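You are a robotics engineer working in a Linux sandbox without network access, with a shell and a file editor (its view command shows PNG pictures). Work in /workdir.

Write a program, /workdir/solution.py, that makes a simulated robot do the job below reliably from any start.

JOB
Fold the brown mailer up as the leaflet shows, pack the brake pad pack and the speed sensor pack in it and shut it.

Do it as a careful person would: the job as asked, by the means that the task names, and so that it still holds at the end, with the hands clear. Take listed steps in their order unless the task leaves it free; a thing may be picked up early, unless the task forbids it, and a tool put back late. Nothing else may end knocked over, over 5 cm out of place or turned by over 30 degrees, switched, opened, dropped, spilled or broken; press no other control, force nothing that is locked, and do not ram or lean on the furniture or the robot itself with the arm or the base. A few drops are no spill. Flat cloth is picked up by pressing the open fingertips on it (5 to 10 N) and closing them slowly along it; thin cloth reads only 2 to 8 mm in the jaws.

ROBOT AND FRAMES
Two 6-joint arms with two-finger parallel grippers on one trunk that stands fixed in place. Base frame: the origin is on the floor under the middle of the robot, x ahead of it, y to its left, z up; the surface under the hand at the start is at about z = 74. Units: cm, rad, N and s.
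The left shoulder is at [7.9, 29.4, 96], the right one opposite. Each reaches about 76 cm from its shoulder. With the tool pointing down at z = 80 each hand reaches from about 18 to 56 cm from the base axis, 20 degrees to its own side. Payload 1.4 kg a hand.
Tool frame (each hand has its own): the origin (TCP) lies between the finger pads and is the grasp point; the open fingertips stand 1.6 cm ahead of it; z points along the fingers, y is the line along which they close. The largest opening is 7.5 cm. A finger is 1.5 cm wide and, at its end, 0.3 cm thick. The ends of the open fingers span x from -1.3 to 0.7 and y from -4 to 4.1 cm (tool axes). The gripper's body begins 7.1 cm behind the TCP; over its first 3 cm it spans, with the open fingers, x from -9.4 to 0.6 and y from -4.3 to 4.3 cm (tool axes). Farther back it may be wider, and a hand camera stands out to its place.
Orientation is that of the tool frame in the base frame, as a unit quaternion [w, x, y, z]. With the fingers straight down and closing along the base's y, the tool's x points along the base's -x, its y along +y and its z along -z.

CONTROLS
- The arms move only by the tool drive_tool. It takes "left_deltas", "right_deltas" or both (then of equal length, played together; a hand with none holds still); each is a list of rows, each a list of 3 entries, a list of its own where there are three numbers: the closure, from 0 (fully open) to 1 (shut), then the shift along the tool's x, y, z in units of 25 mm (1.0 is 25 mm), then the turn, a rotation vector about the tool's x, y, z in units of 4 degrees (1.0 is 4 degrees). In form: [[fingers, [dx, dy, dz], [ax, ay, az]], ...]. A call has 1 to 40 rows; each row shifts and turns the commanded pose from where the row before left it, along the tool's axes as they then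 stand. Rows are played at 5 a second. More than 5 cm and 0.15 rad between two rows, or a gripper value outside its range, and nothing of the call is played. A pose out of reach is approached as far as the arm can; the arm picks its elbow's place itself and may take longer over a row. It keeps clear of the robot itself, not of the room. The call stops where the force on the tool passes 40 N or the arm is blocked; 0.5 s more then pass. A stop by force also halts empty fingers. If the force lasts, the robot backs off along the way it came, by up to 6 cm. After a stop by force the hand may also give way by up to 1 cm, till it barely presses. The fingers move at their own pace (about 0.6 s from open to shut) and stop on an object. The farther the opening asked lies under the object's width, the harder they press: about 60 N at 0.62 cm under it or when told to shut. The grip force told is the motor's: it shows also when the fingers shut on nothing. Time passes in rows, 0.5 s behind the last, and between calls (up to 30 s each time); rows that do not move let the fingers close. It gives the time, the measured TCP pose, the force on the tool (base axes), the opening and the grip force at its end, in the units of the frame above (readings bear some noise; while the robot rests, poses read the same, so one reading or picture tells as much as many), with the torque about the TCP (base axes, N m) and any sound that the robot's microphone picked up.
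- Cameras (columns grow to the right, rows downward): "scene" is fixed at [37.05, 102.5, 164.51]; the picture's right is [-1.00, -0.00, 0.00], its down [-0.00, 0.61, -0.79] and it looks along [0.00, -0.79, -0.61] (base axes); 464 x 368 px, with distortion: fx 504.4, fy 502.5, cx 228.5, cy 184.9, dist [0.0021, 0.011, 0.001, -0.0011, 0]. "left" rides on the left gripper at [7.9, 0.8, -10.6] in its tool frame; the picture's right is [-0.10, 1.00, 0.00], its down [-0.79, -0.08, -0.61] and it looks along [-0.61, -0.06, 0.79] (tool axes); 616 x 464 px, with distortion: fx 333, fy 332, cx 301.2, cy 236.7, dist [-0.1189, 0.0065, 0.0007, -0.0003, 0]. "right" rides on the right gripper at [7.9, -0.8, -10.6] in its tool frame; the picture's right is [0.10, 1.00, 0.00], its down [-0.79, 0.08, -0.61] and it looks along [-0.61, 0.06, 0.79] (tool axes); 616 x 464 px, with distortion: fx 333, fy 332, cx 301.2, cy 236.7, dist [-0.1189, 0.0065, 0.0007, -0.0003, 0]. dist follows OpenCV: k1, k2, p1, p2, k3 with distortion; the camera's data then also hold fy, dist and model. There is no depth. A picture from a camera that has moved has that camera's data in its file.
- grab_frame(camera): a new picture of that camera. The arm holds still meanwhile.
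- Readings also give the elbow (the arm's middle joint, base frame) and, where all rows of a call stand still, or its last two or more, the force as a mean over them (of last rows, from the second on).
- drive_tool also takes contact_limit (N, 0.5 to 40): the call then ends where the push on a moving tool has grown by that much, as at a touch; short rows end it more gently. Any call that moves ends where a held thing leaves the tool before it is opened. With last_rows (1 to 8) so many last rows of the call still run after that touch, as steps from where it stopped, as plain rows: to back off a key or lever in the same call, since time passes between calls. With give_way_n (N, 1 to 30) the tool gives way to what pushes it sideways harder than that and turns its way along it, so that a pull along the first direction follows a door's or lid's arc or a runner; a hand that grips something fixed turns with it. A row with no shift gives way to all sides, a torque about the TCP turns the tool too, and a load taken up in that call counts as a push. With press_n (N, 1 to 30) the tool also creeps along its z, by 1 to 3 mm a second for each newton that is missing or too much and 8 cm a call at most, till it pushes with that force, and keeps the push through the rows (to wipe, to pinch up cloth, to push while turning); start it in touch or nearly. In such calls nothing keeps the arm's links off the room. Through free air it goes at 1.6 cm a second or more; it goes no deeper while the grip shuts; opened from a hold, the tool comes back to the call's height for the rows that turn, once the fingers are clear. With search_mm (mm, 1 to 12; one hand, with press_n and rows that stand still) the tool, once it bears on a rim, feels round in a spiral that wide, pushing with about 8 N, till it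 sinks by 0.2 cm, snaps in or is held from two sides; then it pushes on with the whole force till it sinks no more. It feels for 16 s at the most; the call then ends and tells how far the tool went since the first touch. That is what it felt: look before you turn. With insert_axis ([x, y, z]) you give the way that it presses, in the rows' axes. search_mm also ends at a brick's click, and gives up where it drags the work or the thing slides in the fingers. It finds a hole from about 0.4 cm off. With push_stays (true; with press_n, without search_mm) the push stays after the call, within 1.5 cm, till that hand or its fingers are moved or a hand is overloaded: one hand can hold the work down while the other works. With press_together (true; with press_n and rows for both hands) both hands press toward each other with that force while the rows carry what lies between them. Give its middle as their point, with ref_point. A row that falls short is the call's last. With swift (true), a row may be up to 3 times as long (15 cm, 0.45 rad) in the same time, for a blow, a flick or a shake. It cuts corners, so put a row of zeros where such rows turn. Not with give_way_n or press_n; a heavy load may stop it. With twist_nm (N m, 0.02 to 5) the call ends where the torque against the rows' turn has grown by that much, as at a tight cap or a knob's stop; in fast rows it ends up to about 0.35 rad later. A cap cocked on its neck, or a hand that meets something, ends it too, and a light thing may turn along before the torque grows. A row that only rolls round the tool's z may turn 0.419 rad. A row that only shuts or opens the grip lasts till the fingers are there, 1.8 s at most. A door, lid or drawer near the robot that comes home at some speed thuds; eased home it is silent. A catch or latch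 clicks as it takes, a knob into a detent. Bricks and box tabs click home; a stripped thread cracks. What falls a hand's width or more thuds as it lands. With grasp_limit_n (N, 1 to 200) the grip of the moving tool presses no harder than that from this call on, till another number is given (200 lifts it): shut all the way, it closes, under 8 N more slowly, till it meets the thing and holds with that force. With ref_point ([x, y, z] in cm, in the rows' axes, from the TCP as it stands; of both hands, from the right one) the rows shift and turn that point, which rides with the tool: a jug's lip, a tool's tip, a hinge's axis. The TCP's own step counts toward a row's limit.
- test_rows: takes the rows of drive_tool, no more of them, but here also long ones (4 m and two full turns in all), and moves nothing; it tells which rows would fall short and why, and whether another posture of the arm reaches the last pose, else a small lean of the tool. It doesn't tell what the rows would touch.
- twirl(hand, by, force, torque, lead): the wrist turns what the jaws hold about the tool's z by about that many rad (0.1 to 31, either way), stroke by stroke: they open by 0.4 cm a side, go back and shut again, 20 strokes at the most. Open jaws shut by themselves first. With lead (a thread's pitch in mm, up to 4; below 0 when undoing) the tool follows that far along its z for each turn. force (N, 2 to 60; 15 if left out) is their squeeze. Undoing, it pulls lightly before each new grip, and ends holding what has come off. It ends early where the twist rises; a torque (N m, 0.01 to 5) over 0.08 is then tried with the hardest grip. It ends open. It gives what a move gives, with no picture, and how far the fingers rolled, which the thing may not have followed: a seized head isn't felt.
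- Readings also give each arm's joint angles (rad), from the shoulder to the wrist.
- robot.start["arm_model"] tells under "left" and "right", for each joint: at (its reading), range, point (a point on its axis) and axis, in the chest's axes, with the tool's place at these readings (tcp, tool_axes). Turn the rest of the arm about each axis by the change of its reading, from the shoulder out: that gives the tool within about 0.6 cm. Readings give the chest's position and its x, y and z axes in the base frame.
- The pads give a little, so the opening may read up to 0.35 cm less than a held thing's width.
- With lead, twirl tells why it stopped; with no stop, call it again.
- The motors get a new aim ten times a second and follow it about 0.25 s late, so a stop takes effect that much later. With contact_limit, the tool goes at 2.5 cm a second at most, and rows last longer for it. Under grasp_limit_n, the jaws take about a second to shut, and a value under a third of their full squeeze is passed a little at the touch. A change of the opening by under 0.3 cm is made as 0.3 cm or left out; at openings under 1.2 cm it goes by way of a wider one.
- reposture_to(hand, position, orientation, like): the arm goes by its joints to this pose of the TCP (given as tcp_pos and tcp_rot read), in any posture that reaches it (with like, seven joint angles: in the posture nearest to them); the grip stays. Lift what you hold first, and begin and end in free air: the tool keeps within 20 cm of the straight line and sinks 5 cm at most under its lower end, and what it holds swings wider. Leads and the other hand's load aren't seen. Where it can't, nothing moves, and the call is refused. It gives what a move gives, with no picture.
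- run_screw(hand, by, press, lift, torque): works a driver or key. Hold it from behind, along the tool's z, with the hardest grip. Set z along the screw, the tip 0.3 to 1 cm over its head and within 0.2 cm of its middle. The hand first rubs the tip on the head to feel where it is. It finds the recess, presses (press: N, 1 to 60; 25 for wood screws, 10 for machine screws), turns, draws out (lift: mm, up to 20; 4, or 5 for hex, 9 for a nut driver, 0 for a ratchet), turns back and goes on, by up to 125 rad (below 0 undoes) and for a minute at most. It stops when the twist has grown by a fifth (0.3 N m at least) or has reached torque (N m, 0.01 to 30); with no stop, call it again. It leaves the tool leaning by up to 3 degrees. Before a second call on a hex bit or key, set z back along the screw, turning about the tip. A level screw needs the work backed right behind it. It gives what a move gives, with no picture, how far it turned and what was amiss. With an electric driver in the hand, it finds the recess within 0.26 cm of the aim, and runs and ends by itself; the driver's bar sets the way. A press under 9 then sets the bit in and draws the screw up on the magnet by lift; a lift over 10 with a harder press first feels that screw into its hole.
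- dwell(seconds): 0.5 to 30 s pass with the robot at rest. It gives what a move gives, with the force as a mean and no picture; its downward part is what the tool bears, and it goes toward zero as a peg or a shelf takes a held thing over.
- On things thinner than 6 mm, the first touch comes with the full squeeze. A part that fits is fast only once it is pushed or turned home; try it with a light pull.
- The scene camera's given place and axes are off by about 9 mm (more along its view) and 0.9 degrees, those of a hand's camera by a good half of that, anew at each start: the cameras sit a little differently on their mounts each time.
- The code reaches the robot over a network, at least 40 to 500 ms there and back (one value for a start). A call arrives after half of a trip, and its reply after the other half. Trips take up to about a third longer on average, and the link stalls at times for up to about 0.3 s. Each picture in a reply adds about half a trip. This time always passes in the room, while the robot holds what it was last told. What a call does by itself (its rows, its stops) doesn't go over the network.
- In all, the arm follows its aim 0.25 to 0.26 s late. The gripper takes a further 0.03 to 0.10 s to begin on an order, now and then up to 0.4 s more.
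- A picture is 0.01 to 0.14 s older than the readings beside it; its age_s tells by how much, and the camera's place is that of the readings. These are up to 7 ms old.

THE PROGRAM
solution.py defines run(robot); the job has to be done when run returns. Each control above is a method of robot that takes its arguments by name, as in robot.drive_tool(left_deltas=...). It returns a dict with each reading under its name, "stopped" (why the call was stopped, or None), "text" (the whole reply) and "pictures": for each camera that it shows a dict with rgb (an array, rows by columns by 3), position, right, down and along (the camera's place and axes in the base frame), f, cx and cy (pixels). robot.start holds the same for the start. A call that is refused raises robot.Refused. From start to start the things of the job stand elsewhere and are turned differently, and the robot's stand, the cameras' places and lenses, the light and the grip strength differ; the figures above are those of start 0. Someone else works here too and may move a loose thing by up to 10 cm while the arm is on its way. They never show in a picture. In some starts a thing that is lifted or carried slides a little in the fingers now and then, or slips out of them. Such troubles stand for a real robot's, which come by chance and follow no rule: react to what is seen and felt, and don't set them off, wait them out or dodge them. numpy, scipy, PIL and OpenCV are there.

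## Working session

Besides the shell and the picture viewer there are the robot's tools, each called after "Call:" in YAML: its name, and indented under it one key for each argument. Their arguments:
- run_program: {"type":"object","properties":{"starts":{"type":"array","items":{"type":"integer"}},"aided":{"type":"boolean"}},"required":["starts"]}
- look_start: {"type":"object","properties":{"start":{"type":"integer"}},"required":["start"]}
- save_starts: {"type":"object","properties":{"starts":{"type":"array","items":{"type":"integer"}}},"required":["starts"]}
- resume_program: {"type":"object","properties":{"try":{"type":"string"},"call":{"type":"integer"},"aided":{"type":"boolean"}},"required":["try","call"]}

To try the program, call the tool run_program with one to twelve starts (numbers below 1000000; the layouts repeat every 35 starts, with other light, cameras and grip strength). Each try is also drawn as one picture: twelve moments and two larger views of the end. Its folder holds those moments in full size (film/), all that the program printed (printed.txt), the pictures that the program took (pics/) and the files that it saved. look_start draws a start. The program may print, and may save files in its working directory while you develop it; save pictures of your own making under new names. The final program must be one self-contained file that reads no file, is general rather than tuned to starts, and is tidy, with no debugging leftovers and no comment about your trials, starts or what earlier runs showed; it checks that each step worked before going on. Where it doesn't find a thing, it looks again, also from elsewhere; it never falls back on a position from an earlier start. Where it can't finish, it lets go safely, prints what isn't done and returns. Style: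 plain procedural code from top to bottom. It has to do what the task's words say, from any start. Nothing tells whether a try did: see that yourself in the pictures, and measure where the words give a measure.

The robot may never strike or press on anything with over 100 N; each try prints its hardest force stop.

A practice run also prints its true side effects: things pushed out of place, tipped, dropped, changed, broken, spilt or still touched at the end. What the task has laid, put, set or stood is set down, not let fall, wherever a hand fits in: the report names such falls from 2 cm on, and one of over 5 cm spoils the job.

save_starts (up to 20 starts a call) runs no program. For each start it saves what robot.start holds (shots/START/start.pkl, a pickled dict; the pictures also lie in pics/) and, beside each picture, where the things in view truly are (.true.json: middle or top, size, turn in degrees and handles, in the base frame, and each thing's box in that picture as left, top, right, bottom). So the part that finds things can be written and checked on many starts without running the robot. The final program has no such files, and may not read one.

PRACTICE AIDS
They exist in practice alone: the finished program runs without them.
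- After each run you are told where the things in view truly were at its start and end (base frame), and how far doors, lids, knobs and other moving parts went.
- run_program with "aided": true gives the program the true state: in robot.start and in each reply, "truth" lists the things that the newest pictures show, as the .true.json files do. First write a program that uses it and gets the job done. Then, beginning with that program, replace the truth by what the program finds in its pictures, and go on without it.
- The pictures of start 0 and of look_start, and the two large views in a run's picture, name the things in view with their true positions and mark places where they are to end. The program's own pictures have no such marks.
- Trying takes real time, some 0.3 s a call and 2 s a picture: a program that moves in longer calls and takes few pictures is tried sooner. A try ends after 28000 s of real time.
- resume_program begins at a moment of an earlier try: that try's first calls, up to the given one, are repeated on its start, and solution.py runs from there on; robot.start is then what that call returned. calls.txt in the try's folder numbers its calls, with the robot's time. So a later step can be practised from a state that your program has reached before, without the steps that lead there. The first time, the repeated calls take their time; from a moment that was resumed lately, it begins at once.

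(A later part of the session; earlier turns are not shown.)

Call:
run_program:
  starts: [4,1,2,5]
  aided: true

```text
start 4: the program ran to its end; ended at 1286 s after 587 calls; force stops 1, the hardest at 40 N; side effects: none; picture: runs/107_start4/film.png
truly, at the start (base frame, cm): brown mailer middle [45.1, -20.3, 74.1], turned 153.0 degrees; brake pad pack middle [61.9, -4.9, 74.8], turned -6.0 degrees; brown mailer inside top [45.0, -20.6, 74.3], turned 153.0 degrees; speed sensor pack middle [31.7, -59.2, 74.8], turned -96.0 degrees; brown mailer tuck flap middle [33.9, -42.5, 74.1], turned to -0.0 degrees (shut 90.0, open 0.0); brown mailer right lid wing middle [28.2, -30.8, 74.1], turned to 0.0 degrees (shut 90.0, open 0.0); brown mailer lid middle [37.5, -35.4, 74.1], turned to -0.0 degrees (shut 90.0, open 0.0); brown mailer back wall middle [41.3, -27.9, 74.1], turned to -0.0 degrees (shut 90.0, open 0.0); brown mailer right back ear middle [31.1, -22.6, 74.1], turned to 0.0 degrees (shut 90.0, open 0.0); brown mailer left lid wing middle [46.7, -40.1, 74.1], turned to 0.0 degrees (shut 90.0, open 0.0); brown mailer left back ear middle [51.6, -33.0, 74.1], turned to 0.0 degrees (shut 90.0, open 0.0); brown mailer right outer wall middle [34.2, -14.7, 74.1], turned to -0.0 degrees (shut 90.0, open 0.0); brown mailer right wall top middle [31.3, -13.3, 74.1], turned to -0.0 degrees (shut 90.0, open 0.0); brown mailer right inner wall middle [28.5, -11.8, 74.1], turned to -0.0 degrees (shut 90.0, open 0.0); brown mailer left outer wall middle [56.1, -25.8, 74.1], turned to -0.0 degrees (shut 90.0, open 0.0); brown mailer left wall top middle [59.0, -27.3, 74.1], turned to 0.0 degrees (shut 90.0, open 0.0)
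truly, at the end (base frame, cm): brown mailer middle [43.0, -10.7, 74.1], turned -90.0 degrees; brake pad pack middle [42.9, -7.9, 75.1], turned 0.0 degrees; brown mailer inside top [43.4, -10.7, 74.3], turned -90.0 degrees; speed sensor pack middle [42.9, -13.7, 75.1], turned 0.0 degrees; brown mailer right lid wing middle [48.7, -21.0, 85.5], turned to -0.0 degrees (shut 90.0, open 0.0); brown mailer right wall top middle [43.0, -19.7, 80.0], turned to 84.4 degrees (shut 90.0, open 0.0); brown mailer tuck flap middle [46.4, -10.7, 92.0], turned to 66.1 degrees (shut 90.0, open 0.0); brown mailer left lid wing middle [48.7, -0.3, 85.5], turned to 0.1 degrees (shut 90.0, open 0.0); brown mailer right outer wall middle [43.0, -20.0, 77.1], turned to 89.5 degrees (shut 90.0, open 0.0); brown mailer right front ear middle [39.8, -19.7, 76.9], turned to 89.5 degrees (shut 90.0, open 0.0); brown mailer right inner wall middle [43.0, -19.3, 77.2], turned to 94.8 degrees (shut 90.0, open 0.0); brown mailer right back ear middle [46.2, -19.7, 76.9], turned to 89.5 degrees (shut 90.0, open 0.0); brown mailer left wall top middle [43.0, -1.6, 80.0], turned to 80.7 degrees (shut 90.0, open 0.0); brown mailer lid middle [48.7, -10.7, 85.4], turned to 0.4 degrees (shut 90.0, open 0.0); brown mailer left front ear middle [39.8, -1.6, 76.9], turned to 89.5 degrees (shut 90.0, open 0.0); brown mailer left outer wall middle [43.0, -1.3, 77.1], turned to 89.6 degrees (shut 90.0, open 0.0)
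truly, parts that move: brown mailer tuck flap turns from 90 (shut) to 0 (open) degrees: -0 at the start, -0 to 123.3 on the way, 66.1 at the end; brown mailer right lid wing turns from 90 (shut) to 0 (open) degrees: 0 at the start, -0.1 to 0.3 on the way, -0 at the end; brown mailer lid turns from 90 (shut) to 0 (open) degrees: -0 at the start, -0.5 to 3 on the way, 0.4 at the end; brown mailer back wall turns from 90 (shut) to 0 (open) degrees: -0 at the start, -0 to 135 on the way, 89.3 at the end; brown mailer right back ear turns from 90 (shut) to 0 (open) degrees: 0 at the start, 0 to 158.9 on the way, 89.5 at the end; brown mailer left lid wing turns from 90 (shut) to 0 (open) degrees: 0 at the start, 0 to 0.2 on the way, 0.1 at the end; brown mailer left back ear turns from 90 (shut) to 0 (open) degrees: 0 at the start, -0.3 to 157.3 on the way, 89.5 at the end; brown mailer right outer wall turns from 90 (shut) to 0 (open) degrees: -0 at the start, -0.7 to 90.5 on the way, 89.5 at the end
lock a side wall: the left hand was held up
fold a wing: the hands find no room for this
fold a wing: the hands find no room for this
fold a wing: the hands find no room for this
fold a wing: the hands find no room for this
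GAVE UP could not fold a wing

start 1: the program ran to its end; ended at 863 s after 349 calls; force stops 0; side effects: none; picture: runs/107_start1/film.png
truly, at the start (base frame, cm): brown mailer middle [49.8, -9.5, 74.1], turned -114.0 degrees; brake pad pack middle [40.8, 19.3, 74.8], turned -9.0 degrees; brown mailer inside top [50.2, -9.7, 74.3], turned -114.0 degrees; speed sensor pack middle [54.4, -38.2, 74.8], turned 180.0 degrees; brown mailer right front ear middle [37.5, -16.5, 74.1], turned to -0.0 degrees (shut 90.0, open 0.0); brown mailer right inner wall middle [42.2, -26.5, 74.1], turned to 0.0 degrees (shut 90.0, open 0.0); brown mailer right wall top middle [43.5, -23.6, 74.1], turned to 0.0 degrees (shut 90.0, open 0.0); brown mailer right outer wall middle [44.8, -20.7, 74.1], turned to -0.0 degrees (shut 90.0, open 0.0); brown mailer front wall middle [42.1, -6.0, 74.1], turned to 0.0 degrees (shut 90.0, open 0.0); brown mailer right back ear middle [52.8, -23.4, 74.1], turned to 0.0 degrees (shut 90.0, open 0.0); brown mailer left front ear middle [46.9, 4.4, 74.1], turned to -0.0 degrees (shut 90.0, open 0.0); brown mailer back wall middle [57.7, -13.0, 74.1], turned to -0.0 degrees (shut 90.0, open 0.0); brown mailer right lid wing middle [61.2, -25.9, 74.1], turned to 0.0 degrees (shut 90.0, open 0.0); brown mailer left outer wall middle [54.9, 1.7, 74.1], turned to -0.0 degrees (shut 90.0, open 0.0); brown mailer left wall top middle [56.2, 4.6, 74.1], turned to 0.0 degrees (shut 90.0, open 0.0); brown mailer left inner wall middle [57.5, 7.5, 74.1], turned to 0.0 degrees (shut 90.0, open 0.0)
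truly, at the end (base frame, cm): brown mailer middle [43.2, -0.4, 74.2], turned -90.0 degrees; brake pad pack middle [39.5, 42.1, 74.8], turned 20.0 degrees; brown mailer inside top [43.6, -0.4, 74.3], turned -90.0 degrees; speed sensor pack middle [39.9, -41.5, 74.8], turned 161.0 degrees; brown mailer right inner wall middle [43.1, -19.1, 74.2], turned to -0.0 degrees (shut 90.0, open 0.0); brown mailer right lid wing middle [53.9, -10.8, 84.3], turned to 0.1 degrees (shut 90.0, open 0.0); brown mailer left inner wall middle [43.3, 18.3, 74.2], turned to 0.0 degrees (shut 90.0, open 0.0); brown mailer right front ear middle [36.0, -11.9, 76.5], turned to 0.0 degrees (shut 90.0, open 0.0); brown mailer left lid wing middle [54.0, 9.9, 84.3], turned to 0.5 degrees (shut 90.0, open 0.0); brown mailer right wall top middle [43.1, -15.9, 74.2], turned to 1.3 degrees (shut 90.0, open 0.0); brown mailer left front ear middle [36.1, 11.1, 76.5], turned to 0.1 degrees (shut 90.0, open 0.0); brown mailer left wall top middle [43.3, 15.1, 74.2], turned to 0.0 degrees (shut 90.0, open 0.0); brown mailer right outer wall middle [43.1, -12.7, 74.1], turned to -0.0 degrees (shut 90.0, open 0.0); brown mailer right back ear middle [50.0, -11.9, 76.6], turned to 0.1 degrees (shut 90.0, open 0.0); brown mailer left outer wall middle [43.2, 11.8, 74.2], turned to 0.1 degrees (shut 90.0, open 0.0); brown mailer left back ear middle [50.1, 11.0, 76.6], turned to 0.8 degrees (shut 90.0, open 0.0)
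truly, parts that move: brown mailer right front ear turns from 90 (shut) to 0 (open) degrees: -0 at the start, -0 to 0.2 on the way, 0 at the end; brown mailer right inner wall turns from 90 (shut) to 0 (open) degrees: 0 at the start, -0.1 to 0 on the way, -0 at the end; brown mailer right wall top turns from 90 (shut) to 0 (open) degrees: 0 at the start, 0 to 1.4 on the way, 1.3 at the end; brown mailer right outer wall turns from 90 (shut) to 0 (open) degrees: -0 at the start, -0.9 to 1.9 on the way, -0 at the end; brown mailer front wall turns from 90 (shut) to 0 (open) degrees: 0 at the start, -10.5 to 116.8 on the way, 56.9 at the end; brown mailer right back ear turns from 90 (shut) to 0 (open) degrees: 0 at the start, -0.6 to 0.2 on the way, 0.1 at the end; brown mailer left front ear turns from 90 (shut) to 0 (open) degrees: -0 at the start, -0 to 0.1 on the way, 0.1 at the end; brown mailer back wall turns from 90 (shut) to 0 (open) degrees: -0 at the start, -0.1 to 135.8 on the way, 63.4 at the end
set the brake pad pack aside: the pack has moved
set the speed sensor pack aside: the right hand was held up
set the speed sensor pack aside: the right hand was held up
set the speed sensor pack aside: the right hand was held up
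GAVE UP could not stand the front wall up

start 2: the program ran to its end; ended at 1351 s after 701 calls; force stops 0; side effects: none; picture: runs/107_start2/film.png
truly, at the start (base frame, cm): brown mailer middle [52.5, -7.0, 74.1], turned 73.0 degrees; brake pad pack middle [43.0, 28.3, 74.8], turned -77.0 degrees; brown mailer inside top [52.1, -6.9, 74.3], turned 73.0 degrees; speed sensor pack middle [32.5, -28.8, 74.8], turned -44.0 degrees; brown mailer left back ear middle [41.0, -15.5, 74.1], turned to 0.0 degrees (shut 90.0, open 0.0); brown mailer left lid wing middle [33.1, -11.8, 74.1], turned to 0.0 degrees (shut 90.0, open 0.0); brown mailer right lid wing middle [39.3, 7.9, 74.1], turned to 0.0 degrees (shut 90.0, open 0.0); brown mailer tuck flap middle [28.6, 0.4, 74.1], turned to -0.0 degrees (shut 90.0, open 0.0); brown mailer left wall top middle [47.8, -21.8, 74.1], turned to 0.0 degrees (shut 90.0, open 0.0); brown mailer left outer wall middle [48.8, -18.7, 74.1], turned to -0.0 degrees (shut 90.0, open 0.0); brown mailer lid middle [36.3, -2.0, 74.1], turned to -0.0 degrees (shut 90.0, open 0.0); brown mailer left inner wall middle [46.9, -24.8, 74.1], turned to 0.0 degrees (shut 90.0, open 0.0); brown mailer back wall middle [44.3, -4.5, 74.1], turned to -0.0 degrees (shut 90.0, open 0.0); brown mailer right back ear middle [47.9, 6.4, 74.1], turned to 0.0 degrees (shut 90.0, open 0.0); brown mailer left front ear middle [57.1, -20.5, 74.1], turned to -0.0 degrees (shut 90.0, open 0.0); brown mailer right outer wall middle [56.1, 4.7, 74.1], turned to -0.0 degrees (shut 90.0, open 0.0)
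truly, at the end (base frame, cm): brown mailer left wall top middle [41.6, 9.4, 80.0], turned to 84.0 degrees (shut 90.0, open 0.0); brown mailer right wall top middle [41.2, -8.6, 80.0], turned to 80.9 degrees (shut 90.0, open 0.0); brown mailer left outer wall middle [41.7, 9.7, 77.1], turned to 89.5 degrees (shut 90.0, open 0.0); brown mailer right outer wall middle [41.2, -9.0, 77.1], turned to 89.6 degrees (shut 90.0, open 0.0); brown mailer left inner wall middle [41.6, 9.0, 77.2], turned to 95.2 degrees (shut 90.0, open 0.0); brown mailer left lid wing middle [41.7, 8.5, 77.6], turned to 92.7 degrees (shut 90.0, open 0.0); brown mailer right inner wall middle [41.2, -8.3, 77.2], turned to 98.3 degrees (shut 90.0, open 0.0); brown mailer right lid wing middle [41.2, -7.7, 77.6], turned to 92.7 degrees (shut 90.0, open 0.0); brown mailer lid middle [41.5, 0.4, 79.8], turned to 90.9 degrees (shut 90.0, open 0.0); brown mailer tuck flap middle [36.0, 0.5, 77.0], turned to 88.7 degrees (shut 90.0, open 0.0); brown mailer front wall middle [35.7, 0.5, 77.0], turned to 89.3 degrees (shut 90.0, open 0.0); brown mailer back wall middle [47.0, 0.2, 77.1], turned to 91.1 degrees (shut 90.0, open 0.0)
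truly, parts that move: brown mailer left back ear turns from 90 (shut) to 0 (open) degrees: 0 at the start, -0.2 to 158.7 on the way, 89.5 at the end; brown mailer left lid wing turns from 90 (shut) to 0 (open) degrees: 0 at the start, 0 to 163.6 on the way, 92.7 at the end; brown mailer right lid wing turns from 90 (shut) to 0 (open) degrees: 0 at the start, -3.2 to 163.9 on the way, 92.7 at the end; brown mailer tuck flap turns from 90 (shut) to 0 (open) degrees: -0 at the start, -0.7 to 141.1 on the way, 88.7 at the end; brown mailer left wall top turns from 90 (shut) to 0 (open) degrees: 0 at the start, 0 to 99.4 on the way, 84 at the end; brown mailer left outer wall turns from 90 (shut) to 0 (open) degrees: -0 at the start, -0.5 to 90.5 on the way, 89.5 at the end; brown mailer lid turns from 90 (shut) to 0 (open) degrees: -0 at the start, -3 to 91.3 on the way, 90.9 at the end; brown mailer left inner wall turns from 90 (shut) to 0 (open) degrees: 0 at the start, 0 to 105.1 on the way, 95.2 at the end
GAVE UP could not shut the lid

start 5: the program ran to its end; ended at 594 s after 252 calls; force stops 0; side effects: none; picture: runs/107_start5/film.png
truly, at the start (base frame, cm): brown mailer middle [48.9, -6.0, 74.1], turned -7.0 degrees; brake pad pack middle [33.6, 19.2, 74.8], turned -171.0 degrees; brown mailer inside top [49.0, -5.6, 74.3], turned -7.0 degrees; speed sensor pack middle [41.5, -25.2, 74.8], turned 113.0 degrees; brown mailer left front ear middle [36.5, -13.0, 74.1], turned to -0.0 degrees (shut 90.0, open 0.0); brown mailer left back ear middle [38.5, 3.7, 74.1], turned to 0.0 degrees (shut 90.0, open 0.0); brown mailer left lid wing middle [40.6, 12.1, 74.1], turned to 0.0 degrees (shut 90.0, open 0.0); brown mailer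 front wall middle [47.9, -14.5, 74.1], turned to 0.0 degrees (shut 90.0, open 0.0); brown mailer left outer wall middle [36.7, -4.6, 74.1], turned to -0.0 degrees (shut 90.0, open 0.0); brown mailer left inner wall middle [30.4, -3.9, 74.1], turned to 0.0 degrees (shut 90.0, open 0.0); brown mailer left wall top middle [33.5, -4.2, 74.1], turned to 0.0 degrees (shut 90.0, open 0.0); brown mailer lid middle [50.9, 10.8, 74.1], turned to -0.0 degrees (shut 90.0, open 0.0); brown mailer back wall middle [49.9, 2.5, 74.1], turned to -0.0 degrees (shut 90.0, open 0.0); brown mailer tuck flap middle [51.8, 18.8, 74.1], turned to -0.0 degrees (shut 90.0, open 0.0); brown mailer right front ear middle [59.4, -15.7, 74.1], turned to -0.0 degrees (shut 90.0, open 0.0); brown mailer right outer wall middle [61.1, -7.4, 74.1], turned to -0.0 degrees (shut 90.0, open 0.0)
truly, at the end (base frame, cm): brown mailer middle [43.1, -0.7, 74.2], turned -91.0 degrees; brake pad pack middle [41.5, 41.6, 74.8], turned -161.0 degrees; brown mailer inside top [43.5, -0.8, 74.3], turned -91.0 degrees; speed sensor pack middle [40.3, -42.5, 74.8], turned -21.0 degrees; brown mailer right lid wing middle [53.7, -11.3, 84.3], turned to 1.0 degrees (shut 90.0, open 0.0); brown mailer right inner wall middle [42.7, -19.4, 74.2], turned to -0.0 degrees (shut 90.0, open 0.0); brown mailer left inner wall middle [43.4, 17.9, 74.2], turned to 0.0 degrees (shut 90.0, open 0.0); brown mailer left lid wing middle [54.1, 9.4, 84.3], turned to 0.2 degrees (shut 90.0, open 0.0); brown mailer left front ear middle [36.1, 10.8, 76.5], turned to -7.4 degrees (shut 90.0, open 0.0); brown mailer right front ear middle [35.7, -12.1, 76.5], turned to -7.4 degrees (shut 90.0, open 0.0); brown mailer right wall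 top middle [42.8, -16.2, 74.2], turned to 1.2 degrees (shut 90.0, open 0.0); brown mailer left wall top middle [43.3, 14.7, 74.2], turned to 0.0 degrees (shut 90.0, open 0.0); brown mailer right back ear middle [49.7, -12.3, 76.6], turned to 1.1 degrees (shut 90.0, open 0.0); brown mailer right outer wall middle [42.8, -13.0, 74.1], turned to -0.0 degrees (shut 90.0, open 0.0); brown mailer left outer wall middle [43.3, 11.5, 74.2], turned to 0.1 degrees (shut 90.0, open 0.0); brown mailer left back ear middle [50.2, 10.6, 76.6], turned to 0.1 degrees (shut 90.0, open 0.0)
truly, parts that move: brown mailer left front ear turns from 90 (shut) to 0 (open) degrees: -0 at the start, -21 to -0 on the way, -7.4 at the end; brown mailer left back ear turns from 90 (shut) to 0 (open) degrees: 0 at the start, -0.2 to 0.3 on the way, 0.1 at the end; brown mailer left lid wing turns from 90 (shut) to 0 (open) degrees: 0 at the start, 0 to 0.3 on the way, 0.2 at the end; brown mailer front wall turns from 90 (shut) to 0 (open) degrees: 0 at the start, -9.8 to 146.5 on the way, 64.3 at the end; brown mailer left outer wall turns from 90 (shut) to 0 (open) degrees: -0 at the start, -1.1 to 2 on the way, 0.1 at the end; brown mailer left inner wall turns from 90 (shut) to 0 (open) degrees: 0 at the start, 0 to 0 on the way, 0 at the end; brown mailer left wall top turns from 90 (shut) to 0 (open) degrees: 0 at the start, 0 to 0 on the way, 0 at the end; brown mailer lid turns from 90 (shut) to 0 (open) degrees: -0 at the start, -0.1 to 0.4 on the way, -0.1 at the end
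GAVE UP could not stand the front wall up
```

```bash
cd /workdir; python3 sm.py 107; tail -qn1 runs/107*/log.txt | cut -c1-200
```

```text
== 107_start1 !set the brake pad pack aside: the pack has moved setbrakpadpackasid{}37; setbrakpadpackasid{}53; !set the speed sensor pack aside: the right hand was held up setspeesenspackasid{}72; !set the speed sensor pack aside: the right hand was held up setspeesenspackasid{}94; !set the speed sensor pack aside: the right hand was held up setspeesenspackasid{}112; setspeesenspackasid{}136; turnblan{}155; turnblan{}173; #lay_out t455
   raisfronandbackwall{back=64/65 front=66/65 base=0/0}242; brinboxhome{}261; brinboxhome{}277; stanfronwallup{fe+=-7/0 fe-=-7/0}296; stanfronwallup{fe+=-7/0 fe-=-7/0}311; stanfronwallup{fe+=-6/0 fe-=-6/0}328; stanfronwallup{fe+=-7/0 fe-=-6/0}346; !GAVE UP could not stand the front wall up
== 107_start2 setbrakpadpackasid{}50; setspeesenspackasid{}71; turnblan{}88; #lay_out t204
   raisfronandbackwall{back=58/63 front=65/63 base=0/0}152; brinboxhome{}167; brinboxhome{}182; stanfronwallup{}200; #fold_front_and_back t387
   foldbackear{be+=86/85}216; foldfronear{fe+=94/94}222; foldbackear{be-=89/88}241; foldfronear{fe-=95/94}247; #fold_ears t519
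   raissidewall{outer-=46/44}265; raissidewall{top-=1/5 outer+=43/42}288; H:click, click locksidewall{top-=2/5 top+=77/81 fe+=94/90}358; brinboxhome{}377; H:click, click locksidewall{wing+=24/18 wing-=4/0 top-=74/84 fe-=93/90 inner-=102/96}433; #fold_sides t864
   packbrakpadpack{}458; packspeesenspack{}487; #pack_both t951
   creatuck{tuck=28/34}515; foldtuck{tuck=64/65}525; foldwing{wing-=94/93}572; foldwing{wing+=95/93 wing-=88/93}612; #fold_lid t1172
   shutlid{wing-=89/93 lid=84/91}657; shutlid{wing-=88/93 lid=85/91}666; shutlid{wing-=88/93 lid=84/91}677; shutlid{wing-=88/93 lid=83/91}686; shutlid{wing-=88/93 lid=83/91 tuck=91/89}698; !GAVE UP could not shut the lid
== 107_start4 ERR[1.1, 0.1, 0.5]@18 ERR[1.2, 0.1, 0.3]@45 setbrakpadpackasid{}45; ERR[1.0, 0.1, 0.3]@48 ERR[1.2, 0.2, 0.1]@62 turnblan{}62; ERR[1.0, 0.2, 0.2]@65 ERR[1.0, 0.1, 0.4]@69 ERR[1.1, 0.3, 0.4]@80 turnblan{}80; ERR[1.1, 0.1, 0.2]@83 ERR[1.2, 0.2, 0.2]@86 ERR[1.4, 0.1, 0.1]@97 turnblan{}97; ERR[1.3, 0.1, 0.3]@119 #lay_out t290
   ERR[1.2, 0.1, 0.4]@122 ERR[1.2, 0.0, 0.6]@130 ERR[1.2, 0.1, 0.1]@148 ERR[1.2, 0.3, 0.3]@168 raisfronandbackwall{front=66/63 back=61/64 base=0/0}168; ERR[1.0, 0.1, 0.4]@171 ERR[1.5, 0.0, 0.1]@187 brinboxhome{}187; ERR[1.4, 0.0, 0.0]@191 ERR[1.3, 0.0, 0.1]@207 brinboxhome{}207; ERR[1.2, 0.0, 0.3]@210 ERR[0.9, 0.1, 0.2]@214 ERR[1.2, 0.1, 0.2]@222 stanfronwallup{fe+=-8/0 fe-=-8/-0}222; ERR[1.1, 0.3, 0.5]@225 ERR[1.0, 0.3, 0.5]@233 ERR[1.1, 0.2, 0.1]@241 stanfronwallup{fe+=-7/0 fe-=-7/-0}241; ERR[1.1, 0.2, 0.2]@244 ERR[1.3, 0.4, 0.3]@248 ERR[1.2, 0.1, 0.1]@256 stanfronwallup{}256; #fold_front_and_back t579
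   ERR[1.2, 0.0, 0.0]@259 ERR[1.1, 0.0, 0.4]@268 ERR[1.2, 0.0, 0.0]@272 foldbackear{be+=89/88}272; ERR[1.3, 0.1, 0.4]@274 ERR[1.3, 0.0, 0.0]@278 foldfronear{fe+=90/91}278; ERR[1.2, 0.0, 0.0]@284 ERR[1.4, 0.2, 0.5]@293 ERR[1.4, 0.1, 0.1]@297 foldbackear{be-=87/87}297; ERR[1.0, 0.1, 0.3]@299 ERR[1.2, 0.1, 0.2]@303 foldfronear{fe-=92/94}303; #fold_ears t713
   ERR[1.1, 0.1, 0.3]@305 ERR[1.1, 0.1, 0.3]@321 raissidewall{fe-=91/94 outer-=49/46}321; ERR[1.1, 0.1, 0.0]@327 ERR[1.1, 0.1, 0.2]@333 ERR[1.1, 0.0, 0.2]@344 raissidewall{outer-=49/45 top-=1/7 outer+=45/43}344; ERR[1.2, 0.0, 0.0]@350 H:click, click ERR[1.2, 0.1, 0.0]@398 locksidewall{top+=66/81 top-=2/7 inner+=110/98}398; ERR[1.0, 0.2, 0.2]@401 STOP(t970 row 2 (left hand): the force on the tool passed its limit at) !lock a side wall: the left hand was held up ERR[1.0, 0.2, 0.1]@447 locksidewall{top-=63/70 fe-=96/90}447; ERR[0.9, 0.2, 0.7]@450 H:click, click ERR[1.0, 0.1, 0.2]@487 locksidewall{inner+=98/95 top-=63/81 fe-=96/90}487; #fold_sides t1079
   ERR[0.9, 0.2, 0.2]@502 ERR[0.9, 0.2, 0.3]@516 packbrakpadpack{inner+=98/95}516; ERR[0.9, 0.3, 0.2]@528 ERR[0.9, 0.2, 0.3]@540 packspeesenspack{inner+=98/95}540; #pack_both t1182
   ERR[1.0, 0.1, 0.0]@543 ERR[0.9, 0.0, 0.3]@565 creatuck{tuck=31/35 inner+=98/95}565; ERR[1.0, 0.0, 0.4]@569 ERR[1.0, 0.1, 0.0]@576 foldtuck{tuck=66/66 inner+=98/95}576; !fold a wing: the hands find no room for this ERR[1.0, 0.1, 0.1]@578 foldwing{wing-=0/0 inner+=98/95}578; !fold a wing: the hands find no room for this ERR[1.0, 0.1, 0.0]@580 foldwing{wing-=0/0 inner+=98/95}580; !fold a wing: the hands find no room for this ERR[1.0, 0.1, 0.0]@582 foldwing{wing-=0/0 inner+=98/95}582; !fold a wing: the hands find no room for this ERR[1.0, 0.1, 0.0]@584 foldwing{wing-=0/0 inner+=98/95}584; !GAVE UP could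 not fold a wing
== 107_start5 setbrakpadpackasid{}46; setspeesenspackasid{}66; turnblan{}83; #lay_out t231
   raisfronandbackwall{back=63/64 front=64/63 base=0/0}147; brinboxhome{}166; ERR[0.9, 0.4, 0.2]@170 brinboxhome{}185; stanfronwallup{}201; stanfronwallup{}216; stanfronwallup{}232; stanfronwallup{}249; !GAVE UP could not stand the front wall up
t862   TRUE end [ 43.2  -0.4 -90.3] front?=57 back?=63
t1351   TRUE end [ 41.4   0.4 -91.5] front?=90 back?=91 lid=91 tuck=89 fe+=90 be+?=90 wing+=93 outer+=90 top+=81 inner+=98 fe-=90 be-=90 wing-=93 outer-=90 top-=84 inner-=95
t1286   TRUE end [ 43.  -10.7 -90. ] front?=90 back?=89 tuck=66 fe+=90 be+=90 outer+=90 top+=84 inner+=95 fe-=90 be-?=90 outer-=90 top-=81 inner-?=98
t593   TRUE end [ 43.1  -0.7 -91. ] front?=64 back?=63 fe+=-7 fe-=-7
```

```bash
cd /workdir; ls; wc -l src/*.py; cat mk.sh lg.sh exp_full.py
```

```text
cal0.pkl
cal10.pkl
cal_off.py
err0.pkl
err0.py
err1.py
exp.py
exp_a.py
exp_full.py
exp_lift.py
fit0.py
kin.py
kp.py
last.sh
lg.sh
lib0.py
mk.sh
mos.py
off.py
old
ov.py
ov2.py
pics
pr.sh
runs
shots
sm.py
solution.py
src
start0
sub.py
t.py
t2.py
tips0.py
tips1.py
top.py
tr.py
v
   290 src/a_arm.py
   140 src/d_model.py
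   213 src/e_plan.py
   334 src/f_cam.py
   132 src/g_hands.py
   116 src/h_find.py
   160 src/i_packs.py
   114 src/j_place.py
   299 src/k_fold.py
   108 src/l_lid.py
   116 src/m_job.py
   123 src/x_dev.py
  2145 total
cd /workdir; cat src/[a-w]_*.py src/x_dev.py ${1:-exp.py} > solution.py
# usage: lg.sh RUNDIRPREFIX FROM TO [WIDTH]
for d in runs/$1*; do echo -n "== $d"; sed 's/np.float64//g; s/array//g; s/  */ /g; s/\[ /[/g; s/ \]/]/g' $d/log.txt | awk -v a=${2:-0} -v b=${3:-99999} '{t=substr($1,2)+0} t>=a && t<=b' | awk '/ TRUE /{sub(/^t[0-9]+ TRUE/,"");printf " =>%s",$0;next}/ MARK /{printf " M%s",$NF;next}{printf "\n%s",$0}END{print ""}' | cut -c1-${4:-170}; done
def run(robot):
    begin(robot); stages(0); wait(10); peek('end',('left','right'))
```

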